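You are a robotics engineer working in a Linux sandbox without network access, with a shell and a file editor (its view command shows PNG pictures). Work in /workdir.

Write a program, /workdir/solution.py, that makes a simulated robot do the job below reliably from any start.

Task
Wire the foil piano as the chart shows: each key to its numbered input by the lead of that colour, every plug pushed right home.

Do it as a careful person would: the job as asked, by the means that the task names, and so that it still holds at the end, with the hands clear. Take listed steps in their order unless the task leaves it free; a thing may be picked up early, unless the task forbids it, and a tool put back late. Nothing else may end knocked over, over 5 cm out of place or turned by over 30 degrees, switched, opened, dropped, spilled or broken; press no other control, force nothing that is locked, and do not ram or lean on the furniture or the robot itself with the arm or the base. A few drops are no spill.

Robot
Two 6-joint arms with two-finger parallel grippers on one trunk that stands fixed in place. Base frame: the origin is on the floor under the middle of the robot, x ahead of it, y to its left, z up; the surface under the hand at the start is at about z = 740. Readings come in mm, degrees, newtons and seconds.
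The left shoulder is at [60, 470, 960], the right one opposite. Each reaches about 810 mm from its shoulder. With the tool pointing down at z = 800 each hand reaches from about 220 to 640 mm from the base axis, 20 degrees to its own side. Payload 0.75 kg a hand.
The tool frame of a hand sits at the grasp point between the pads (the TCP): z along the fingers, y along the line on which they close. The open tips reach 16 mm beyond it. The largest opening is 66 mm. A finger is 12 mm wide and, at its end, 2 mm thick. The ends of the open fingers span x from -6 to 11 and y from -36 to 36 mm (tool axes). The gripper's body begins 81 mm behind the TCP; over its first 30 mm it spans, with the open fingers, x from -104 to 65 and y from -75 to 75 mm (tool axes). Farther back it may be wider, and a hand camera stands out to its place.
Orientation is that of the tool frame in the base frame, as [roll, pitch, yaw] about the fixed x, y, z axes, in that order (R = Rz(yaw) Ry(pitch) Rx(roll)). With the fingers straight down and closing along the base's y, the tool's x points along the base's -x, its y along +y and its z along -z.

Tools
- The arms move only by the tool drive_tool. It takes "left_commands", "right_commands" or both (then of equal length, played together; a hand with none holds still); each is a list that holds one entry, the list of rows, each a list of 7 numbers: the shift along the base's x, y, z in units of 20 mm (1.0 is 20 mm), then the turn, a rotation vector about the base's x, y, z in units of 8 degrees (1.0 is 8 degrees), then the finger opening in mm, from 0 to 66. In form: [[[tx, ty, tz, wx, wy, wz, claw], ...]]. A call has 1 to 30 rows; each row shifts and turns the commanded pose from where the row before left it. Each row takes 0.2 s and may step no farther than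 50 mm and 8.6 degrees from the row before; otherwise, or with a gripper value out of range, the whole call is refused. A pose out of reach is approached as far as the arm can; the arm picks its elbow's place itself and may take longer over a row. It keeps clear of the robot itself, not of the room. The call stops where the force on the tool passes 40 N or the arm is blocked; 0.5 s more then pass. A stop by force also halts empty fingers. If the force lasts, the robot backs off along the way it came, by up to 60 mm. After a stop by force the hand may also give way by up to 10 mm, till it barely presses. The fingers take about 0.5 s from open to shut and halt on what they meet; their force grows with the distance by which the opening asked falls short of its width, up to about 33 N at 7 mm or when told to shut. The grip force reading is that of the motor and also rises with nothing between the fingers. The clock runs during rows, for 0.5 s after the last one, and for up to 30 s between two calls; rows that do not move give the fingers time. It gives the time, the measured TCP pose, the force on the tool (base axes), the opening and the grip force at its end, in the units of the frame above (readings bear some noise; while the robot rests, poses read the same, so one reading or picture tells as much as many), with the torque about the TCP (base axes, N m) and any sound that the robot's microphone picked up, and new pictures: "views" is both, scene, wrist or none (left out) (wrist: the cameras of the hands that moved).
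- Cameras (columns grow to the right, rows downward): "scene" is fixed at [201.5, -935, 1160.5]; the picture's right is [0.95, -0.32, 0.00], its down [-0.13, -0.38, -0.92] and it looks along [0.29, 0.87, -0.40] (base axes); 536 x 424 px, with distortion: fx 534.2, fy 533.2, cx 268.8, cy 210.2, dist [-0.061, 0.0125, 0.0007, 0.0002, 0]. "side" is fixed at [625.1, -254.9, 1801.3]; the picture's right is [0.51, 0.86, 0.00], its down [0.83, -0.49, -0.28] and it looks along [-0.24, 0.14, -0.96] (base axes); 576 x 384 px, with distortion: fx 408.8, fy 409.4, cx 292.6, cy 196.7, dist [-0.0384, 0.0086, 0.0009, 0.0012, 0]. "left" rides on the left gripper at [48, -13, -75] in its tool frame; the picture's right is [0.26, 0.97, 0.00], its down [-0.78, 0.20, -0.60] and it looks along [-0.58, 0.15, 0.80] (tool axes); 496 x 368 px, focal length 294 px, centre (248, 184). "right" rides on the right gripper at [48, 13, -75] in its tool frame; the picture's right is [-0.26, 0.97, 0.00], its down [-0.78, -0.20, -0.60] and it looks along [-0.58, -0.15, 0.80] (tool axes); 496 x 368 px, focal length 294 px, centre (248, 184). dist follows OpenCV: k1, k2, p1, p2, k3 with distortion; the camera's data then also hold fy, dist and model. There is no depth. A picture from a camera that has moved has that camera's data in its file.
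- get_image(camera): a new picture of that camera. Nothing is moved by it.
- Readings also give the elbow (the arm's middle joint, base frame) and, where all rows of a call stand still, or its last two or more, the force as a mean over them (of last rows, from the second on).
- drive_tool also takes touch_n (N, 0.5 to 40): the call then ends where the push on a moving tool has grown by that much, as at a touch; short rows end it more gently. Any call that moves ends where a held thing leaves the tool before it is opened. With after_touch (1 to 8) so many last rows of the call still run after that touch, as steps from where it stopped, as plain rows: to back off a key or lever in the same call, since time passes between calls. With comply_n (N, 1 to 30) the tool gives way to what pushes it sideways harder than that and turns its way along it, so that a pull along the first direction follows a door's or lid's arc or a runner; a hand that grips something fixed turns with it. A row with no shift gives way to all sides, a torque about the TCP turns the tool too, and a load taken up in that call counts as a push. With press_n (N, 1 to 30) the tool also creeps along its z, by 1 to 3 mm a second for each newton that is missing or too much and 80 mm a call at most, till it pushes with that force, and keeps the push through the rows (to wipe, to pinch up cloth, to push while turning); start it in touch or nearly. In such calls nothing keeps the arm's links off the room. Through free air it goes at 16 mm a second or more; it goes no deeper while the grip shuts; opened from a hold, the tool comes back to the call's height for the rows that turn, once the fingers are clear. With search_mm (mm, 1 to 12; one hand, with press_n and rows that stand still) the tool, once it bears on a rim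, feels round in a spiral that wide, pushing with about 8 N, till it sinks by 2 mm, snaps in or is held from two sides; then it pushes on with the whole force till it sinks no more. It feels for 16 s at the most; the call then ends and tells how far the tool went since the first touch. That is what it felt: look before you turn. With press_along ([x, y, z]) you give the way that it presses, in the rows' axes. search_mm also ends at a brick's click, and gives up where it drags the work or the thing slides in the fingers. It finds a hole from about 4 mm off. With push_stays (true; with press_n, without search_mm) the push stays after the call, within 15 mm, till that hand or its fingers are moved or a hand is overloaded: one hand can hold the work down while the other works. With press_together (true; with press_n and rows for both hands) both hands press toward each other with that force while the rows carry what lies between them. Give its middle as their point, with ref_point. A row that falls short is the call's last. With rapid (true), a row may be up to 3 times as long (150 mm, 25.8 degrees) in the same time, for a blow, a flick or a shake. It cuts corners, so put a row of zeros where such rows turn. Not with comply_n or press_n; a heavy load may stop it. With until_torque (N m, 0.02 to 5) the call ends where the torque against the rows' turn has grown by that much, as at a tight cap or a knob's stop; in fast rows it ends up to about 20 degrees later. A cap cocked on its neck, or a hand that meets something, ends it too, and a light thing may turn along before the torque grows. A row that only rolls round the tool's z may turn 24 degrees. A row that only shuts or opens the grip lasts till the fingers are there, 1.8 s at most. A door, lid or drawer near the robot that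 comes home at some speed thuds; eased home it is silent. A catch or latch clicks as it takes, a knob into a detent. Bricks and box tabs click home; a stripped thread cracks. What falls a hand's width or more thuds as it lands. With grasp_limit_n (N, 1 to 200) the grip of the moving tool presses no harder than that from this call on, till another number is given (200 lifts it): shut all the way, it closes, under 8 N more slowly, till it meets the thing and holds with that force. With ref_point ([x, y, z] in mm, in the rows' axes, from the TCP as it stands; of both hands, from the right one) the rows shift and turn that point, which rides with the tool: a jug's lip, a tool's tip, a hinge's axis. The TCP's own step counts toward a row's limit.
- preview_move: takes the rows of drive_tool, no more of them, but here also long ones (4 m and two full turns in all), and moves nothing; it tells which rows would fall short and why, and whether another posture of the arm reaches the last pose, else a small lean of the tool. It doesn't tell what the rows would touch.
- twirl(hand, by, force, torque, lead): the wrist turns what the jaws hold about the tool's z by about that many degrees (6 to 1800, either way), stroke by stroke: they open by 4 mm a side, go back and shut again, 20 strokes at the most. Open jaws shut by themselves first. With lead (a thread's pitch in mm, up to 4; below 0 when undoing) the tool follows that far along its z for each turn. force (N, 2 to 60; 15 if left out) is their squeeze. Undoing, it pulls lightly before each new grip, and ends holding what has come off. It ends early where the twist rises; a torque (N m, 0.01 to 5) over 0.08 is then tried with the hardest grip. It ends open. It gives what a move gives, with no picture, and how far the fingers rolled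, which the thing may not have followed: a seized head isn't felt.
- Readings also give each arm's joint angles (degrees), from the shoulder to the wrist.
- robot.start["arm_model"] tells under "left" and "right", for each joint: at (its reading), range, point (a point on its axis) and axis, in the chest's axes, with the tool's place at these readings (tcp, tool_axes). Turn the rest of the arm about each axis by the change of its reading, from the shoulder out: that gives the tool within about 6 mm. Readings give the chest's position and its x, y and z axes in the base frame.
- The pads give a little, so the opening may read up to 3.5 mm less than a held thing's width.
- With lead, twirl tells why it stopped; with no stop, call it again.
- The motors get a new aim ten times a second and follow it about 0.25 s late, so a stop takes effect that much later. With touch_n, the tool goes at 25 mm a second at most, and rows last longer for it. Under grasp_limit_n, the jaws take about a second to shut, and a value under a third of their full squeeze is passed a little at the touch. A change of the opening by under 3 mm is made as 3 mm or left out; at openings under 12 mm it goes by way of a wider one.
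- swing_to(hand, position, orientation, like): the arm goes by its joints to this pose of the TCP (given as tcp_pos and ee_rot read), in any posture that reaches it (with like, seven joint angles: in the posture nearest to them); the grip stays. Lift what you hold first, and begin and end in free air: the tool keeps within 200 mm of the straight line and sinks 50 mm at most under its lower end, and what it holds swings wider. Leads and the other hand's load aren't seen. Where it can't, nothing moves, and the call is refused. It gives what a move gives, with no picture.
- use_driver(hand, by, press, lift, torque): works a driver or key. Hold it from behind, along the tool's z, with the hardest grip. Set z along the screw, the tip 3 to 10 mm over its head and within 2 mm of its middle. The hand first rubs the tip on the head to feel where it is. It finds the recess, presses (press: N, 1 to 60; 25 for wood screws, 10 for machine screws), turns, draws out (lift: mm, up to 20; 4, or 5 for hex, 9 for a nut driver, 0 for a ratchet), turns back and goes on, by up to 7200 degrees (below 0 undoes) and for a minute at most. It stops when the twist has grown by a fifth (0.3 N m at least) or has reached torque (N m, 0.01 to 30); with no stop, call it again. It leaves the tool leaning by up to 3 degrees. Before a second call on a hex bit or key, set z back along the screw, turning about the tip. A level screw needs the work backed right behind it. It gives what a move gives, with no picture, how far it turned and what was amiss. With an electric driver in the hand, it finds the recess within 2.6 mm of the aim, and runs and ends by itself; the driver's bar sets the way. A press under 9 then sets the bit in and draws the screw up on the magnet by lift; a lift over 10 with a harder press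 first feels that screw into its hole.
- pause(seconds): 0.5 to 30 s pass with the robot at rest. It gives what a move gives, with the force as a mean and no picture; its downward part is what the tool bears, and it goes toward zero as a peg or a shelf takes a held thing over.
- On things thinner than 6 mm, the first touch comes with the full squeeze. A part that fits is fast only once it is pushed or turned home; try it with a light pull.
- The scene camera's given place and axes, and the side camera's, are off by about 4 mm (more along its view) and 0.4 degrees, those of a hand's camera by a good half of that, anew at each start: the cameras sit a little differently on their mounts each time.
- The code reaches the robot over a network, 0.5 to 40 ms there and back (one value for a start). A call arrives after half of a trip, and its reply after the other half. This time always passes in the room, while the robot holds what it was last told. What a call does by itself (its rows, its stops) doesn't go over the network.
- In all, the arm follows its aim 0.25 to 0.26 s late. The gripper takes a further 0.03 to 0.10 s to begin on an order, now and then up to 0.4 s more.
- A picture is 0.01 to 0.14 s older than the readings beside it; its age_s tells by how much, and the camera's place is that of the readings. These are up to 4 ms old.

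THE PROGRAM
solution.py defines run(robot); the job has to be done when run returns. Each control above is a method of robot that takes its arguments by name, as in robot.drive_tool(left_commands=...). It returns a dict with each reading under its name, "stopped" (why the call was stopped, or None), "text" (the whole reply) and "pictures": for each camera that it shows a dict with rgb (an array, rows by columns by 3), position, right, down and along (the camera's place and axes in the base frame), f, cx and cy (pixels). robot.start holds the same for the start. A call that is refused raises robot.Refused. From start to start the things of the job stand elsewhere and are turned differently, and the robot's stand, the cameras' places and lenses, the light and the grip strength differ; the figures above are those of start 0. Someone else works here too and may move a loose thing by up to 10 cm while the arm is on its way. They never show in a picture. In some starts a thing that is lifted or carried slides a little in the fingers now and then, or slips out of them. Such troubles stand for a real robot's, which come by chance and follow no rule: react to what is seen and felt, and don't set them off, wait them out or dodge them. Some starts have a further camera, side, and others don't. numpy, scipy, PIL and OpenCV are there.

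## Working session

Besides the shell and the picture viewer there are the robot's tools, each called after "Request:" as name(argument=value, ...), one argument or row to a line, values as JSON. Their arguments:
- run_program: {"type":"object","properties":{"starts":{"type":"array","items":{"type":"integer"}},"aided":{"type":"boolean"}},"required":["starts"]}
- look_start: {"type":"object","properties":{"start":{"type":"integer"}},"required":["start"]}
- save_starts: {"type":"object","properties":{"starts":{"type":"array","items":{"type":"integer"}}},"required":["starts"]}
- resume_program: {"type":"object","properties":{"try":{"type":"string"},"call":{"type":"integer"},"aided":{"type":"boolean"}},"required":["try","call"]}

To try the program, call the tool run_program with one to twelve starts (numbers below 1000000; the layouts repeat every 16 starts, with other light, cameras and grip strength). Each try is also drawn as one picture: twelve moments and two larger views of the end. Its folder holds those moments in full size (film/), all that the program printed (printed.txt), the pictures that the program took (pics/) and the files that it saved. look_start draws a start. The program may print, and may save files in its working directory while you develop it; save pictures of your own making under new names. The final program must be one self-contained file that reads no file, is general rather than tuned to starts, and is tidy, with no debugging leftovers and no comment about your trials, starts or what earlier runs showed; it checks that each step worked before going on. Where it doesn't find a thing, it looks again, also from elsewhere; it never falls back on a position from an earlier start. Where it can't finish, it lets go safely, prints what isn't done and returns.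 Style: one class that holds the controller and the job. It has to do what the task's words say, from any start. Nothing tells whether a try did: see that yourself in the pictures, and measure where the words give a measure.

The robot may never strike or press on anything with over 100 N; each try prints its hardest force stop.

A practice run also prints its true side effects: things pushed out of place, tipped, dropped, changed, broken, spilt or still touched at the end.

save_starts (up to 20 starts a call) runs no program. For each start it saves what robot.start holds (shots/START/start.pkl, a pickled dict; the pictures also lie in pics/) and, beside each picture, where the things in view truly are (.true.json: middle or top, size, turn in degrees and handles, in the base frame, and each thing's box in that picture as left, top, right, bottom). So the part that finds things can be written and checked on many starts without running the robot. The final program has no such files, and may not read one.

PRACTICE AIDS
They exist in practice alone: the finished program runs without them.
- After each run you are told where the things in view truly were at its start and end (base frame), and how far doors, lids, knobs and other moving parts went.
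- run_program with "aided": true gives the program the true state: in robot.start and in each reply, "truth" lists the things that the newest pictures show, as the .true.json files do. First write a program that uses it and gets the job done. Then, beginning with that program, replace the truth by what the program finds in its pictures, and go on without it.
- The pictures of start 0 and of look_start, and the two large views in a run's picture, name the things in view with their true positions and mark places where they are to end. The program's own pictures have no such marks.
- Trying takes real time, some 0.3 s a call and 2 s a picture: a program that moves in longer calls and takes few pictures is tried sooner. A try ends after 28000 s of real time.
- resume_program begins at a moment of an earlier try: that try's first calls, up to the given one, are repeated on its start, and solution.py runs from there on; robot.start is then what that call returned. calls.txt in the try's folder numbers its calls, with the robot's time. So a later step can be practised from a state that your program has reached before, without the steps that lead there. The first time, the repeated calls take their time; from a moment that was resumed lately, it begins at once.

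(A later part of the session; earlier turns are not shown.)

Request:
run_program(
  starts=[7005,7006,7007,7008,7009,7010,7013,7014,7015,7016,7018,7020],
  aided=false,
)

```text
start 7005: the program ran to its end; ended at 1598 s after 746 calls; force stops 0; side effects: none; picture: runs/037_start7005/film.png
truly, at the start (base frame, mm): red patch lead middle [590.0, 177.0, 743.0]; red plug middle [502.0, 242.0, 746.0], turned 64.0 degrees; red plug middle [484.0, 206.0, 746.0], turned 64.0 degrees; yellow patch lead middle [475.0, 195.0, 744.0]; yellow plug middle [364.0, 201.0, 746.0], turned 105.0 degrees; yellow plug middle [375.0, 162.0, 746.0], turned 105.0 degrees; green patch lead middle [514.0, 383.0, 743.0]; green plug middle [407.0, 358.0, 746.0], turned 114.0 degrees; green plug middle [423.0, 322.0, 746.0], turned 114.0 degrees; blue patch lead middle [452.0, -402.0, 743.0]; blue plug middle [359.0, -343.0, 746.0], turned 68.0 degrees; blue plug middle [344.0, -380.0, 746.0], turned 68.0 degrees; purple patch lead middle [580.0, -332.0, 743.0]; purple plug middle [482.0, -284.0, 746.0], turned 74.0 degrees; purple plug middle [471.0, -322.0, 746.0], turned 74.0 degrees; foil piano middle [482.0, -79.0, 766.0], turned -91.0 degrees
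truly, at the end (base frame, mm): red patch lead middle [512.0, -6.0, 829.0]; red plug middle [472.0, 21.0, 792.0], turned 100.0 degrees; red plug middle [562.0, -30.0, 804.0], turned 139.0 degrees; yellow patch lead middle [489.0, -4.0, 809.0]; yellow plug middle [471.0, -29.0, 792.0], turned 67.0 degrees; yellow plug middle [563.0, 20.0, 804.0], turned -180.0 degrees; green patch lead middle [514.0, -49.0, 825.0]; green plug middle [471.0, -79.0, 792.0], turned 10.0 degrees; green plug middle [562.0, -80.0, 804.0], turned 119.0 degrees; blue patch lead middle [528.0, -125.0, 809.0]; blue plug middle [561.0, -180.0, 804.0], turned 83.0 degrees; blue plug middle [470.0, -129.0, 792.0], turned 97.0 degrees; purple patch lead middle [552.0, -196.0, 818.0]; purple plug middle [561.0, -130.0, 804.0], turned 56.0 degrees; purple plug middle [470.0, -179.0, 792.0], turned 65.0 degrees; small servo middle [366.0, -665.0, 756.0], turned -90.0 degrees
All ten plugs are home.

start 7006: the program ran to its end; ended at 1781 s after 861 calls; force stops 0; side effects: none; picture: runs/037_start7006/film.png
truly, at the start (base frame, mm): red patch lead middle [532.0, 252.0, 743.0]; red plug middle [427.0, 284.0, 746.0], turned 83.0 degrees; red plug middle [422.0, 244.0, 746.0], turned 83.0 degrees; yellow patch lead middle [399.0, 209.0, 743.0]; yellow plug middle [294.0, 244.0, 746.0], turned 85.0 degrees; yellow plug middle [290.0, 204.0, 746.0], turned 85.0 degrees; green patch lead middle [399.0, 335.0, 743.0]; green plug middle [313.0, 401.0, 746.0], turned 60.0 degrees; green plug middle [293.0, 366.0, 746.0], turned 60.0 degrees; blue patch lead middle [574.0, -352.0, 743.0]; blue plug middle [469.0, -319.0, 746.0], turned 83.0 degrees; blue plug middle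 [464.0, -359.0, 746.0], turned 83.0 degrees; purple patch lead middle [410.0, -199.0, 743.0]; purple plug middle [301.0, -184.0, 746.0], turned 93.0 degrees; purple plug middle [303.0, -224.0, 746.0], turned 93.0 degrees; foil piano middle [408.0, -18.0, 766.0], turned -89.0 degrees
truly, at the end (base frame, mm): red patch lead middle [488.0, 77.0, 827.0]; red plug middle [488.0, 33.0, 804.0], turned -159.0 degrees; red plug middle [396.0, 82.0, 792.0], turned -76.0 degrees; yellow patch lead middle [445.0, 26.0, 811.0]; yellow plug middle [397.0, 32.0, 792.0], turned 103.0 degrees; yellow plug middle [487.0, 83.0, 804.0], turned 97.0 degrees; green patch lead middle [420.0, -46.0, 829.0]; green plug middle [489.0, -17.0, 804.0], turned 148.0 degrees; green plug middle [398.0, -18.0, 792.0], turned 117.0 degrees; blue patch lead middle [450.0, -67.0, 818.0]; blue plug middle [490.0, -117.0, 804.0], turned 47.0 degrees; blue plug middle [398.0, -68.0, 792.0], turned 87.0 degrees; purple patch lead middle [469.0, -60.0, 812.0]; purple plug middle [489.0, -67.0, 804.0], turned 109.0 degrees; purple plug middle [399.0, -118.0, 792.0], turned 85.0 degrees; small servo middle [316.0, -615.0, 756.0], turned -90.0 degrees
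All ten plugs are home.

start 7007: the program ran to its end; ended at 1581 s after 753 calls; force stops 0; side effects: none; picture: runs/037_start7007/film.png
truly, at the start (base frame, mm): red patch lead middle [508.0, 291.0, 743.0]; red plug middle [404.0, 328.0, 746.0], turned 81.0 degrees; red plug middle [398.0, 289.0, 746.0], turned 81.0 degrees; yellow patch lead middle [414.0, 249.0, 743.0]; yellow plug middle [301.0, 255.0, 746.0], turned 112.0 degrees; yellow plug middle [316.0, 218.0, 746.0], turned 112.0 degrees; green patch lead middle [439.0, 474.0, 743.0]; green plug middle [335.0, 438.0, 746.0], turned 119.0 degrees; green plug middle [354.0, 404.0, 746.0], turned 119.0 degrees; blue patch lead middle [488.0, -254.0, 743.0]; blue plug middle [383.0, -288.0, 746.0], turned 118.0 degrees; blue plug middle [402.0, -323.0, 746.0], turned 118.0 degrees; purple patch lead middle [541.0, -190.0, 744.0]; purple plug middle [430.0, -169.0, 746.0], turned 90.0 degrees; purple plug middle [435.0, -211.0, 746.0], turned 89.0 degrees; foil piano middle [435.0, 3.0, 766.0], turned -86.0 degrees
truly, at the end (base frame, mm): red patch lead middle [462.0, 43.0, 820.0]; red plug middle [416.0, 101.0, 792.0], turned 78.0 degrees; red plug middle [511.0, 58.0, 804.0], turned 132.0 degrees; yellow patch lead middle [458.0, 62.0, 814.0]; yellow plug middle [420.0, 52.0, 792.0], turned 81.0 degrees; yellow plug middle [507.0, 108.0, 804.0], turned -140.0 degrees; green patch lead middle [446.0, 15.0, 824.0]; green plug middle [424.0, 2.0, 792.0], turned 91.0 degrees; green plug middle [514.0, 8.0, 804.0], turned -19.0 degrees; blue patch lead middle [477.0, -82.0, 824.0]; blue plug middle [427.0, -48.0, 792.0], turned 110.0 degrees; blue plug middle [522.0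, -91.0, 804.0], turned -142.0 degrees; purple patch lead middle [514.0, -104.0, 806.0]; purple plug middle [518.0, -42.0, 804.0], turned 39.0 degrees; purple plug middle [431.0, -98.0, 792.0], turned 87.0 degrees; small servo middle [316.0, -615.0, 756.0], turned -90.0 degrees
All ten plugs are home.

start 7008: the program ran to its end; ended at 2003 s after 917 calls; force stops 0; side effects: none; picture: runs/037_start7008/film.png
truly, at the start (base frame, mm): red patch lead middle [581.0, 135.0, 743.0]; red plug middle [478.0, 174.0, 746.0], turned 80.0 degrees; red plug middle [471.0, 134.0, 746.0], turned 80.0 degrees; yellow patch lead middle [452.0, 32.0, 743.0]; yellow plug middle [359.0, 90.0, 746.0], turned 69.0 degrees; yellow plug middle [344.0, 52.0, 746.0], turned 69.0 degrees; green patch lead middle [443.0, 263.0, 743.0]; green plug middle [338.0, 231.0, 746.0], turned 117.0 degrees; green plug middle [356.0, 196.0, 746.0], turned 117.0 degrees; blue patch lead middle [544.0, -499.0, 743.0]; blue plug middle [452.0, -439.0, 746.0], turned 67.0 degrees; blue plug middle [436.0, -475.0, 746.0], turned 67.0 degrees; purple patch lead middle [485.0, -388.0, 743.0]; purple plug middle [375.0, -386.0, 746.0], turned 99.0 degrees; purple plug middle [382.0, -425.0, 746.0], turned 99.0 degrees; foil piano middle [509.0, -148.0, 767.0], turned -84.0 degrees
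truly, at the end (base frame, mm): red patch lead middle [530.0, -81.0, 829.0]; red plug middle [490.0, -47.0, 792.0], turned 49.0 degrees; red plug middle [586.0, -89.0, 804.0], turned -86.0 degrees; yellow patch lead middle [557.0, -76.0, 816.0]; yellow plug middle [581.0, -40.0, 804.0], turned -37.0 degrees; yellow plug middle [495.0, -97.0, 792.0], turned 103.0 degrees; green patch lead middle [541.0, -101.0, 824.0]; green plug middle [499.0, -147.0, 792.0], turned 138.0 degrees; green plug middle [590.0, -139.0, 804.0], turned 165.0 degrees; blue patch lead middle [585.0, -187.0, 829.0]; blue plug middle [599.0, -239.0, 804.0], turned 55.0 degrees; blue plug middle [504.0, -197.0, 792.0], turned 95.0 degrees; purple patch lead middle [558.0, -192.0, 803.0]; purple plug middle [594.0, -189.0, 804.0], turned 55.0 degrees; purple plug middle [508.0, -247.0, 792.0], turned 65.0 degrees; small servo middle [366.0, -765.0, 756.0], turned -90.0 degrees
All ten plugs are home.

start 7009: the program ran to its end; ended at 1418 s after 653 calls; force stops 0; side effects: none; picture: runs/037_start7009/film.png
truly, at the start (base frame, mm): red patch lead middle [569.0, 294.0, 744.0]; red plug middle [462.0, 306.0, 749.0], turned 95.0 degrees; red plug middle [461.0, 263.0, 746.0], turned 100.0 degrees; yellow patch lead middle [407.0, 287.0, 743.0]; yellow plug middle [301.0, 256.0, 746.0], turned 117.0 degrees; yellow plug middle [319.0, 220.0, 746.0], turned 117.0 degrees; green patch lead middle [555.0, 400.0, 743.0]; green plug middle [454.0, 415.0, 746.0], turned 89.0 degrees; green plug middle [440.0, 379.0, 746.0], turned 98.0 degrees; blue patch lead middle [555.0, -300.0, 743.0]; blue plug middle [450.0, -270.0, 746.0], turned 84.0 degrees; blue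 plug middle [446.0, -309.0, 746.0], turned 84.0 degrees; purple patch lead middle [527.0, -228.0, 743.0]; purple plug middle [426.0, -185.0, 746.0], turned 77.0 degrees; purple plug middle [417.0, -224.0, 746.0], turned 77.0 degrees; foil piano middle [403.0, -1.0, 766.0], turned -94.0 degrees
truly, at the end (base frame, mm): red patch lead middle [439.0, 47.0, 807.0]; red plug middle [400.0, 99.0, 792.0], turned 109.0 degrees; red plug middle [487.0, 43.0, 804.0], turned 107.0 degrees; yellow patch lead middle [498.0, 70.0, 825.0]; yellow plug middle [396.0, 49.0, 792.0], turned 76.0 degrees; yellow plug middle [490.0, 93.0, 804.0], turned 102.0 degrees; green patch lead middle [426.0, -31.0, 816.0]; green plug middle [483.0, -7.0, 804.0], turned -121.0 degrees; green plug middle [392.0, 0.0, 792.0], turned 89.0 degrees; blue patch lead middle [437.0, -53.0, 814.0]; blue plug middle [476.0, -107.0, 804.0], turned 83.0 degrees; blue plug middle [389.0, -50.0, 792.0], turned 69.0 degrees; purple patch lead middle [467.0, -122.0, 813.0]; purple plug middle [480.0, -57.0, 804.0], turned 38.0 degrees; purple plug middle [385.0, -100.0, 792.0], turned 67.0 degrees; small servo middle [316.0, -615.0, 756.0], turned -90.0 degrees
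All ten plugs are home.

start 7010: the program ran to its end; ended at 2507 s after 1142 calls; force stops 1, the hardest at 54 N; side effects: none; picture: runs/037_start7010/film.png
truly, at the start (base frame, mm): red patch lead middle [457.0, 213.0, 743.0]; red plug middle [350.0, 194.0, 746.0], turned 113.0 degrees; red plug middle [362.0, 155.0, 746.0], turned 112.0 degrees; yellow patch lead middle [514.0, 9.0, 743.0]; yellow plug middle [406.0, 32.0, 746.0], turned 89.0 degrees; yellow plug middle [405.0, -8.0, 746.0], turned 89.0 degrees; green patch lead middle [534.0, 279.0, 744.0]; green plug middle [423.0, 287.0, 746.0], turned 97.0 degrees; green plug middle [430.0, 240.0, 747.0], turned 101.0 degrees; blue patch lead middle [444.0, -517.0, 744.0]; blue plug middle [346.0, -466.0, 746.0], turned 74.0 degrees; blue plug middle [334.0, -505.0, 746.0], turned 72.0 degrees; purple patch lead middle [388.0, -447.0, 743.0]; purple plug middle [301.0, -372.0, 746.0], turned 59.0 degrees; purple plug middle [289.0, -412.0, 746.0], turned 56.0 degrees; foil piano middle [438.0, -179.0, 766.0], turned -87.0 degrees
truly, at the end (base frame, mm): red patch lead middle [480.0, -58.0, 823.0]; red plug middle [439.0, -72.0, 792.0], turned -138.0 degrees; red plug middle [528.0, -124.0, 804.0], turned -141.0 degrees; yellow patch lead middle [474.0, -100.0, 805.0]; yellow plug middle [530.0, -74.0, 804.0], turned -78.0 degrees; yellow plug middle [437.0, -122.0, 792.0], turned 71.0 degrees; green patch lead middle [498.0, -120.0, 832.0]; green plug middle [436.0, -172.0, 792.0], turned 121.0 degrees; green plug middle [527.0, -174.0, 804.0], turned 137.0 degrees; blue patch lead middle [473.0, -247.0, 815.0]; blue plug middle [524.0, -274.0, 804.0], turned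 -62.0 degrees; blue plug middle [435.0, -222.0, 792.0], turned 97.0 degrees; purple patch lead middle [525.0, -257.0, 821.0]; purple plug middle [526.0, -224.0, 804.0], turned 36.0 degrees; purple plug middle [434.0, -272.0, 792.0], turned 90.0 degrees; small servo middle [316.0, -765.0, 756.0], turned -90.0 degrees
All ten plugs are home.

start 7013: the program ran to its end; ended at 1573 s after 713 calls; force stops 0; side effects: none; picture: runs/037_start7013/film.png
truly, at the start (base frame, mm): red patch lead middle [521.0, 269.0, 743.0]; red plug middle [432.0, 334.0, 746.0], turned 65.0 degrees; red plug middle [415.0, 297.0, 746.0], turned 65.0 degrees; yellow patch lead middle [386.0, 169.0, 743.0]; yellow plug middle [294.0, 230.0, 746.0], turned 67.0 degrees; yellow plug middle [279.0, 193.0, 746.0], turned 66.0 degrees; green patch lead middle [428.0, 412.0, 743.0]; green plug middle [322.0, 385.0, 746.0], turned 115.0 degrees; green plug middle [339.0, 348.0, 746.0], turned 115.0 degrees; blue patch lead middle [522.0, -383.0, 743.0]; blue plug middle [443.0, -306.0, 746.0], turned 56.0 degrees; blue plug middle [421.0, -339.0, 746.0], turned 56.0 degrees; purple patch lead middle [430.0, -267.0, 743.0]; purple plug middle [323.0, -245.0, 746.0], turned 85.0 degrees; purple plug middle [320.0, -285.0, 746.0], turned 85.0 degrees; foil piano middle [436.0, 10.0, 767.0], turned -86.0 degrees
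truly, at the end (base frame, mm): red patch lead middle [475.0, 71.0, 802.0]; red plug middle [513.0, 65.0, 804.0], turned -64.0 degrees; red plug middle [419.0, 110.0, 792.0], turned 82.0 degrees; yellow patch lead middle [449.0, 97.0, 816.0]; yellow plug middle [422.0, 60.0, 792.0], turned 76.0 degrees; yellow plug middle [510.0, 115.0, 804.0], turned 129.0 degrees; green patch lead middle [464.0, 12.0, 814.0]; green plug middle [425.0, 10.0, 792.0], turned 97.0 degrees; green plug middle [516.0, 15.0, 804.0], turned -139.0 degrees; blue patch lead middle [478.0, -67.0, 815.0]; blue plug middle [522.0, -84.0, 804.0], turned 129.0 degrees; blue plug middle [428.0, -40.0, 792.0], turned 82.0 degrees; purple patch lead middle [509.0, -103.0, 822.0]; purple plug middle [519.0, -34.0, 804.0], turned 3.0 degrees; purple plug middle [431.0, -90.0, 792.0], turned 104.0 degrees; small servo middle [316.0, -615.0, 756.0], turned -90.0 degrees
All ten plugs are home.

start 7014: the program ran to its end; ended at 1658 s after 751 calls; force stops 0; side effects: none; picture: runs/037_start7014/film.png
truly, at the start (base frame, mm): red patch lead middle [555.0, 400.0, 743.0]; red plug middle [450.0, 366.0, 746.0], turned 118.0 degrees; red plug middle [469.0, 331.0, 746.0], turned 118.0 degrees; yellow patch lead middle [398.0, 278.0, 743.0]; yellow plug middle [290.0, 260.0, 746.0], turned 110.0 degrees; yellow plug middle [303.0, 222.0, 746.0], turned 110.0 degrees; green patch lead middle [417.0, 393.0, 743.0]; green plug middle [322.0, 448.0, 746.0], turned 70.0 degrees; green plug middle [308.0, 411.0, 746.0], turned 70.0 degrees; blue patch lead middle [531.0, -312.0, 743.0]; blue plug middle [427.0, -274.0, 746.0], turned 80.0 degrees; blue plug middle [421.0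, -313.0, 746.0], turned 80.0 degrees; purple patch lead middle [487.0, -194.0, 743.0]; purple plug middle [378.0, -179.0, 746.0], turned 93.0 degrees; purple plug middle [380.0, -219.0, 746.0], turned 93.0 degrees; foil piano middle [405.0, 43.0, 766.0], turned -92.0 degrees
truly, at the end (base frame, mm): red patch lead middle [437.0, 98.0, 808.0]; red plug middle [396.0, 143.0, 792.0], turned 81.0 degrees; red plug middle [486.0, 91.0, 804.0], turned 98.0 degrees; yellow patch lead middle [495.0, 136.0, 825.0]; yellow plug middle [395.0, 93.0, 792.0], turned 86.0 degrees; yellow plug middle [487.0, 141.0, 804.0], turned 94.0 degrees; green patch lead middle [437.0, 18.0, 822.0]; green plug middle [484.0, 41.0, 804.0], turned -82.0 degrees; green plug middle [394.0, 43.0, 792.0], turned 81.0 degrees; blue patch lead middle [442.0, -9.0, 813.0]; blue plug middle [482.0, -59.0, 804.0], turned 82.0 degrees; blue plug middle [392.0, -7.0, 792.0], turned 96.0 degrees; purple patch lead middle [443.0, 0.0, 803.0]; purple plug middle [483.0, -9.0, 804.0], turned 48.0 degrees; purple plug middle [391.0, -57.0, 792.0], turned 95.0 degrees; small servo middle [316.0, -565.0, 756.0], turned -90.0 degrees
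All ten plugs are home.

start 7015: the program ran to its end; ended at 1652 s after 780 calls; force stops 0; side effects: none; picture: runs/037_start7015/film.png
truly, at the start (base frame, mm): red patch lead middle [520.0, 241.0, 743.0]; red plug middle [412.0, 266.0, 746.0], turned 88.0 degrees; red plug middle [411.0, 226.0, 746.0], turned 88.0 degrees; yellow patch lead middle [441.0, 161.0, 743.0]; yellow plug middle [331.0, 162.0, 746.0], turned 100.0 degrees; yellow plug middle [338.0, 123.0, 746.0], turned 100.0 degrees; green patch lead middle [467.0, 396.0, 743.0]; green plug middle [359.0, 381.0, 746.0], turned 108.0 degrees; green plug middle [371.0, 343.0, 746.0], turned 108.0 degrees; blue patch lead middle [515.0, -485.0, 743.0]; blue plug middle [440.0, -405.0, 746.0], turned 54.0 degrees; blue plug middle [416.0, -437.0, 746.0], turned 54.0 degrees; purple patch lead middle [449.0, -281.0, 743.0]; purple plug middle [339.0, -278.0, 746.0], turned 99.0 degrees; purple plug middle [346.0, -318.0, 746.0], turned 99.0 degrees; foil piano middle [421.0, -53.0, 766.0], turned -86.0 degrees
truly, at the end (base frame, mm): red patch lead middle [493.0, 6.0, 827.0]; red plug middle [404.0, 45.0, 792.0], turned 82.0 degrees; red plug middle [497.0, 1.0, 804.0], turned 120.0 degrees; yellow patch lead middle [498.0, 9.0, 827.0]; yellow plug middle [407.0, -5.0, 792.0], turned 86.0 degrees; yellow plug middle [494.0, 51.0, 804.0], turned 166.0 degrees; green patch lead middle [461.0, -44.0, 812.0]; green plug middle [410.0, -55.0, 792.0], turned 59.0 degrees; green plug middle [500.0, -49.0, 804.0], turned 138.0 degrees; blue patch lead middle [463.0, -103.0, 810.0]; blue plug middle [507.0, -149.0, 804.0], turned 82.0 degrees; blue plug middle [413.0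, -105.0, 792.0], turned 106.0 degrees; purple patch lead middle [489.0, -166.0, 823.0]; purple plug middle [504.0, -99.0, 804.0], turned 30.0 degrees; purple plug middle [416.0, -154.0, 792.0], turned 75.0 degrees; small servo middle [316.0, -665.0, 756.0], turned -90.0 degrees
All ten plugs are home.

start 7016: the program ran to its end; ended at 2235 s after 1028 calls; force stops 0; side effects: none; picture: runs/037_start7016/film.png
truly, at the start (base frame, mm): red patch lead middle [476.0, 169.0, 743.0]; red plug middle [373.0, 208.0, 746.0], turned 79.0 degrees; red plug middle [366.0, 169.0, 746.0], turned 79.0 degrees; yellow patch lead middle [408.0, 97.0, 743.0]; yellow plug middle [300.0, 117.0, 746.0], turned 90.0 degrees; yellow plug middle [300.0, 77.0, 746.0], turned 90.0 degrees; green patch lead middle [449.0, 329.0, 743.0]; green plug middle [347.0, 290.0, 746.0], turned 122.0 degrees; green plug middle [368.0, 256.0, 746.0], turned 122.0 degrees; blue patch lead middle [533.0, -334.0, 743.0]; blue plug middle [437.0, -387.0, 746.0], turned 129.0 degrees; blue plug middle [462.0, -418.0, 746.0], turned 129.0 degrees; purple patch lead middle [435.0, -304.0, 743.0]; purple plug middle [325.0, -305.0, 746.0], turned 101.0 degrees; purple plug middle [333.0, -345.0, 746.0], turned 101.0 degrees; foil piano middle [444.0, -116.0, 766.0], turned -83.0 degrees
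truly, at the end (base frame, mm): red patch lead middle [469.0, -52.0, 817.0]; red plug middle [421.0, -18.0, 792.0], turned 43.0 degrees; red plug middle [517.0, -58.0, 804.0], turned 129.0 degrees; yellow patch lead middle [445.0, -25.0, 816.0]; yellow plug middle [512.0, -8.0, 804.0], turned 136.0 degrees; yellow plug middle [427.0, -68.0, 792.0], turned 75.0 degrees; green patch lead middle [484.0, -61.0, 830.0]; green plug middle [433.0, -118.0, 791.0], turned 77.0 degrees; green plug middle [523.0, -107.0, 804.0], turned 109.0 degrees; blue patch lead middle [498.0, -191.0, 816.0]; blue plug middle [438.0, -168.0, 792.0], turned 106.0 degrees; blue plug middle [534.0, -207.0, 804.0], turned 127.0 degrees; purple patch lead middle [526.0, -228.0, 816.0]; purple plug middle [529.0, -157.0, 804.0], turned 41.0 degrees; purple plug middle [444.0, -217.0, 792.0], turned 77.0 degrees; small servo middle [316.0, -715.0, 756.0], turned -90.0 degrees
All ten plugs are home.

start 7018: the program ran to its end; ended at 1689 s after 792 calls; force stops 0; side effects: none; picture: runs/037_start7018/film.png
truly, at the start (base frame, mm): red patch lead middle [512.0, 229.0, 743.0]; red plug middle [403.0, 213.0, 746.0], turned 108.0 degrees; red plug middle [415.0, 175.0, 746.0], turned 108.0 degrees; yellow patch lead middle [380.0, 87.0, 743.0]; yellow plug middle [278.0, 128.0, 746.0], turned 79.0 degrees; yellow plug middle [270.0, 89.0, 746.0], turned 79.0 degrees; green patch lead middle [416.0, 376.0, 743.0]; green plug middle [309.0, 351.0, 746.0], turned 114.0 degrees; green plug middle [325.0, 314.0, 746.0], turned 114.0 degrees; blue patch lead middle [558.0, -418.0, 743.0]; blue plug middle [451.0, -444.0, 746.0], turned 114.0 degrees; blue plug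 middle [467.0, -480.0, 746.0], turned 114.0 degrees; purple patch lead middle [470.0, -350.0, 743.0]; purple plug middle [367.0, -313.0, 746.0], turned 80.0 degrees; purple plug middle [360.0, -352.0, 746.0], turned 80.0 degrees; foil piano middle [457.0, -115.0, 766.0], turned -80.0 degrees
truly, at the end (base frame, mm): red patch lead middle [488.0, -69.0, 820.0]; red plug middle [429.0, -18.0, 792.0], turned 98.0 degrees; red plug middle [527.0, -52.0, 804.0], turned 155.0 degrees; yellow patch lead middle [523.0, -66.0, 827.0]; yellow plug middle [438.0, -67.0, 792.0], turned -2.0 degrees; yellow plug middle [518.0, -2.0, 804.0], turned 106.0 degrees; green patch lead middle [478.0, -62.0, 827.0]; green plug middle [446.0, -117.0, 792.0], turned 75.0 degrees; green plug middle [536.0, -101.0, 804.0], turned 127.0 degrees; blue patch lead middle [508.0, -171.0, 817.0]; blue plug middle [455.0, -166.0, 792.0], turned 97.0 degrees; blue plug middle [553.0, -199.0, 804.0], turned -107.0 degrees; purple patch lead middle [510.0, -160.0, 804.0]; purple plug middle [544.0, -150.0, 804.0], turned 19.0 degrees; purple plug middle [463.0, -215.0, 792.0], turned 92.0 degrees; small servo middle [316.0, -715.0, 756.0], turned -90.0 degrees
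All ten plugs are home.

start 7020: the program ran to its end; ended at 2169 s after 1037 calls; force stops 0; side effects: none; picture: runs/037_start7020/film.png
truly, at the start (base frame, mm): red patch lead middle [558.0, 281.0, 743.0]; red plug middle [444.0, 282.0, 746.0], turned 103.0 degrees; red plug middle [459.0, 244.0, 746.0], turned 95.0 degrees; yellow patch lead middle [412.0, 114.0, 743.0]; yellow plug middle [331.0, 189.0, 746.0], turned 58.0 degrees; yellow plug middle [310.0, 155.0, 746.0], turned 58.0 degrees; green patch lead middle [540.0, 331.0, 744.0]; green plug middle [442.0, 377.0, 746.0], turned 70.0 degrees; green plug middle [430.0, 338.0, 746.0], turned 78.0 degrees; blue patch lead middle [571.0, -322.0, 744.0]; blue plug middle [462.0, -321.0, 746.0], turned 103.0 degrees; blue plug middle [466.0, -363.0, 746.0], turned 100.0 degrees; purple patch lead middle [467.0, -307.0, 743.0]; purple plug middle [359.0, -287.0, 746.0], turned 90.0 degrees; purple plug middle [360.0, -327.0, 746.0], turned 90.0 degrees; foil piano middle [464.0, -52.0, 767.0], turned -94.0 degrees
truly, at the end (base frame, mm): red patch lead middle [483.0, -6.0, 810.0]; red plug middle [461.0, 48.0, 792.0], turned 71.0 degrees; red plug middle [548.0, -10.0, 804.0], turned -35.0 degrees; yellow patch lead middle [478.0, 25.0, 820.0]; yellow plug middle [457.0, -2.0, 792.0], turned 64.0 degrees; yellow plug middle [552.0, 40.0, 804.0], turned 118.0 degrees; green patch lead middle [475.0, -71.0, 815.0]; green plug middle [543.0, -60.0, 804.0], turned -143.0 degrees; green plug middle [453.0, -52.0, 792.0], turned 57.0 degrees; blue patch lead middle [498.0, -133.0, 816.0]; blue plug middle [535.0, -160.0, 804.0], turned -117.0 degrees; blue plug middle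 [448.0, -102.0, 792.0], turned 125.0 degrees; purple patch lead middle [543.0, -133.0, 818.0]; purple plug middle [539.0, -110.0, 804.0], turned 31.0 degrees; purple plug middle [444.0, -152.0, 792.0], turned 95.0 degrees; small servo middle [316.0, -665.0, 756.0], turned -90.0 degrees
All ten plugs are home.
```

```bash
cd /workdir && cmp solution.py final_v3.py && echo same && wc -l solution.py && ls runs/037_start7010 | head -20 && cat runs/037_start7010/printed.txt | head -40 && wc -l runs/037_start7010/calls.txt && cat rebuild.py | head -60 && cat cs.py
```

```text
same
1564 solution.py
calls.txt
film
film.png
pics
printed.txt
solution.py
All ten plugs are home.
1142 runs/037_start7010/calls.txt
# rebuild.py RUN START : log.pkl of a run of the plain program, from its pictures
import sys,glob,json,pickle,cv2,numpy as np,importlib.util
run,start=sys.argv[1:3]; d='runs/%s_start%s'%(run,start)
sp=importlib.util.spec_from_file_location('m',d+'/solution.py'); m=importlib.util.module_from_spec(sp); sp.loader.exec_module(m)
fs=sorted((f for f in glob.glob(d+'/pics/*.png') if not f.split('/')[-1].startswith('000_')),key=lambda f:int(f.split('/')[-1].split('_')[0]))
calls=[int(l.split()[0]) for l in open(d+'/calls.txt') if 'get_image' in l]
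class R:
    start=pickle.load(open('shots/%s/start.pkl'%start,'rb')); i=0
    def get_image(r,camera):
        f=fs[r.i]; r.i+=1; assert camera in f,(camera,f)
        return {'pictures':{camera:dict(json.load(open(f[:-3]+'json')),rgb=cv2.imread(f)[...,::-1].copy())}}
class W(m.PianoWirer):
    def travel(s,*a,**k): return True
    def park(s,h): pass
r=R(); w=W(r); print(w.get_bearings(),r.i,w.board,w.error)
r.i=0; L=[]
for i,f in enumerate(fs):
    v=w.snap('left' if 'left' in f else 'right'); L.append(dict(vars(v),rgb=None,gray=None,n=i,call=calls[i],filled={},board=w.board,truth=None,grip=None))
pickle.dump(({k:getattr(w,k) for k in ('error','board','mount','shoulder','filled','white','former_boards','labels')},L),open(d+'/log.pkl','wb'))
import sys,glob,cv2,numpy as np
d,out,t0,t1,cols,sc=sys.argv[1],sys.argv[2],float(sys.argv[3]),float(sys.argv[4]),int(sys.argv[5]),float(sys.argv[6])
calls=[l.split() for l in open('runs/%s/calls.txt'%d)]
ts=[float(c[1]) for c in calls if c[3]=='get_image']
fs=sorted((f for f in glob.glob('runs/%s/pics/*.png'%d) if not f.split('/')[-1].startswith('000_')),key=lambda f:int(f.split('/')[-1].split('_')[0]))
print(len(ts),len(fs))
ims=[]
for i,(t,f) in enumerate(zip(ts,fs[len(fs)-len(ts):])):
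    if t0<=t<=t1:
        im=cv2.resize(cv2.imread(f),None,fx=sc,fy=sc,interpolation=cv2.INTER_AREA)
        cv2.putText(im,'%d %ds %s'%(i,t,f.split('_')[-1][0]),(2,12),0,0.45,(0,255,255),1); ims.append(im)
while len(ims)%cols: ims.append(ims[0]*0)
cv2.imwrite(out,np.vstack([np.hstack(ims[i:i+cols]) for i in range(0,len(ims),cols)]))
```

Request:
save_starts(
  starts=[7010],
)

```text
shots/7010: start.pkl, pics/000_scene.true.json, pics/000_right.true.json, pics/000_left.true.json, pics/000_side.true.json
```

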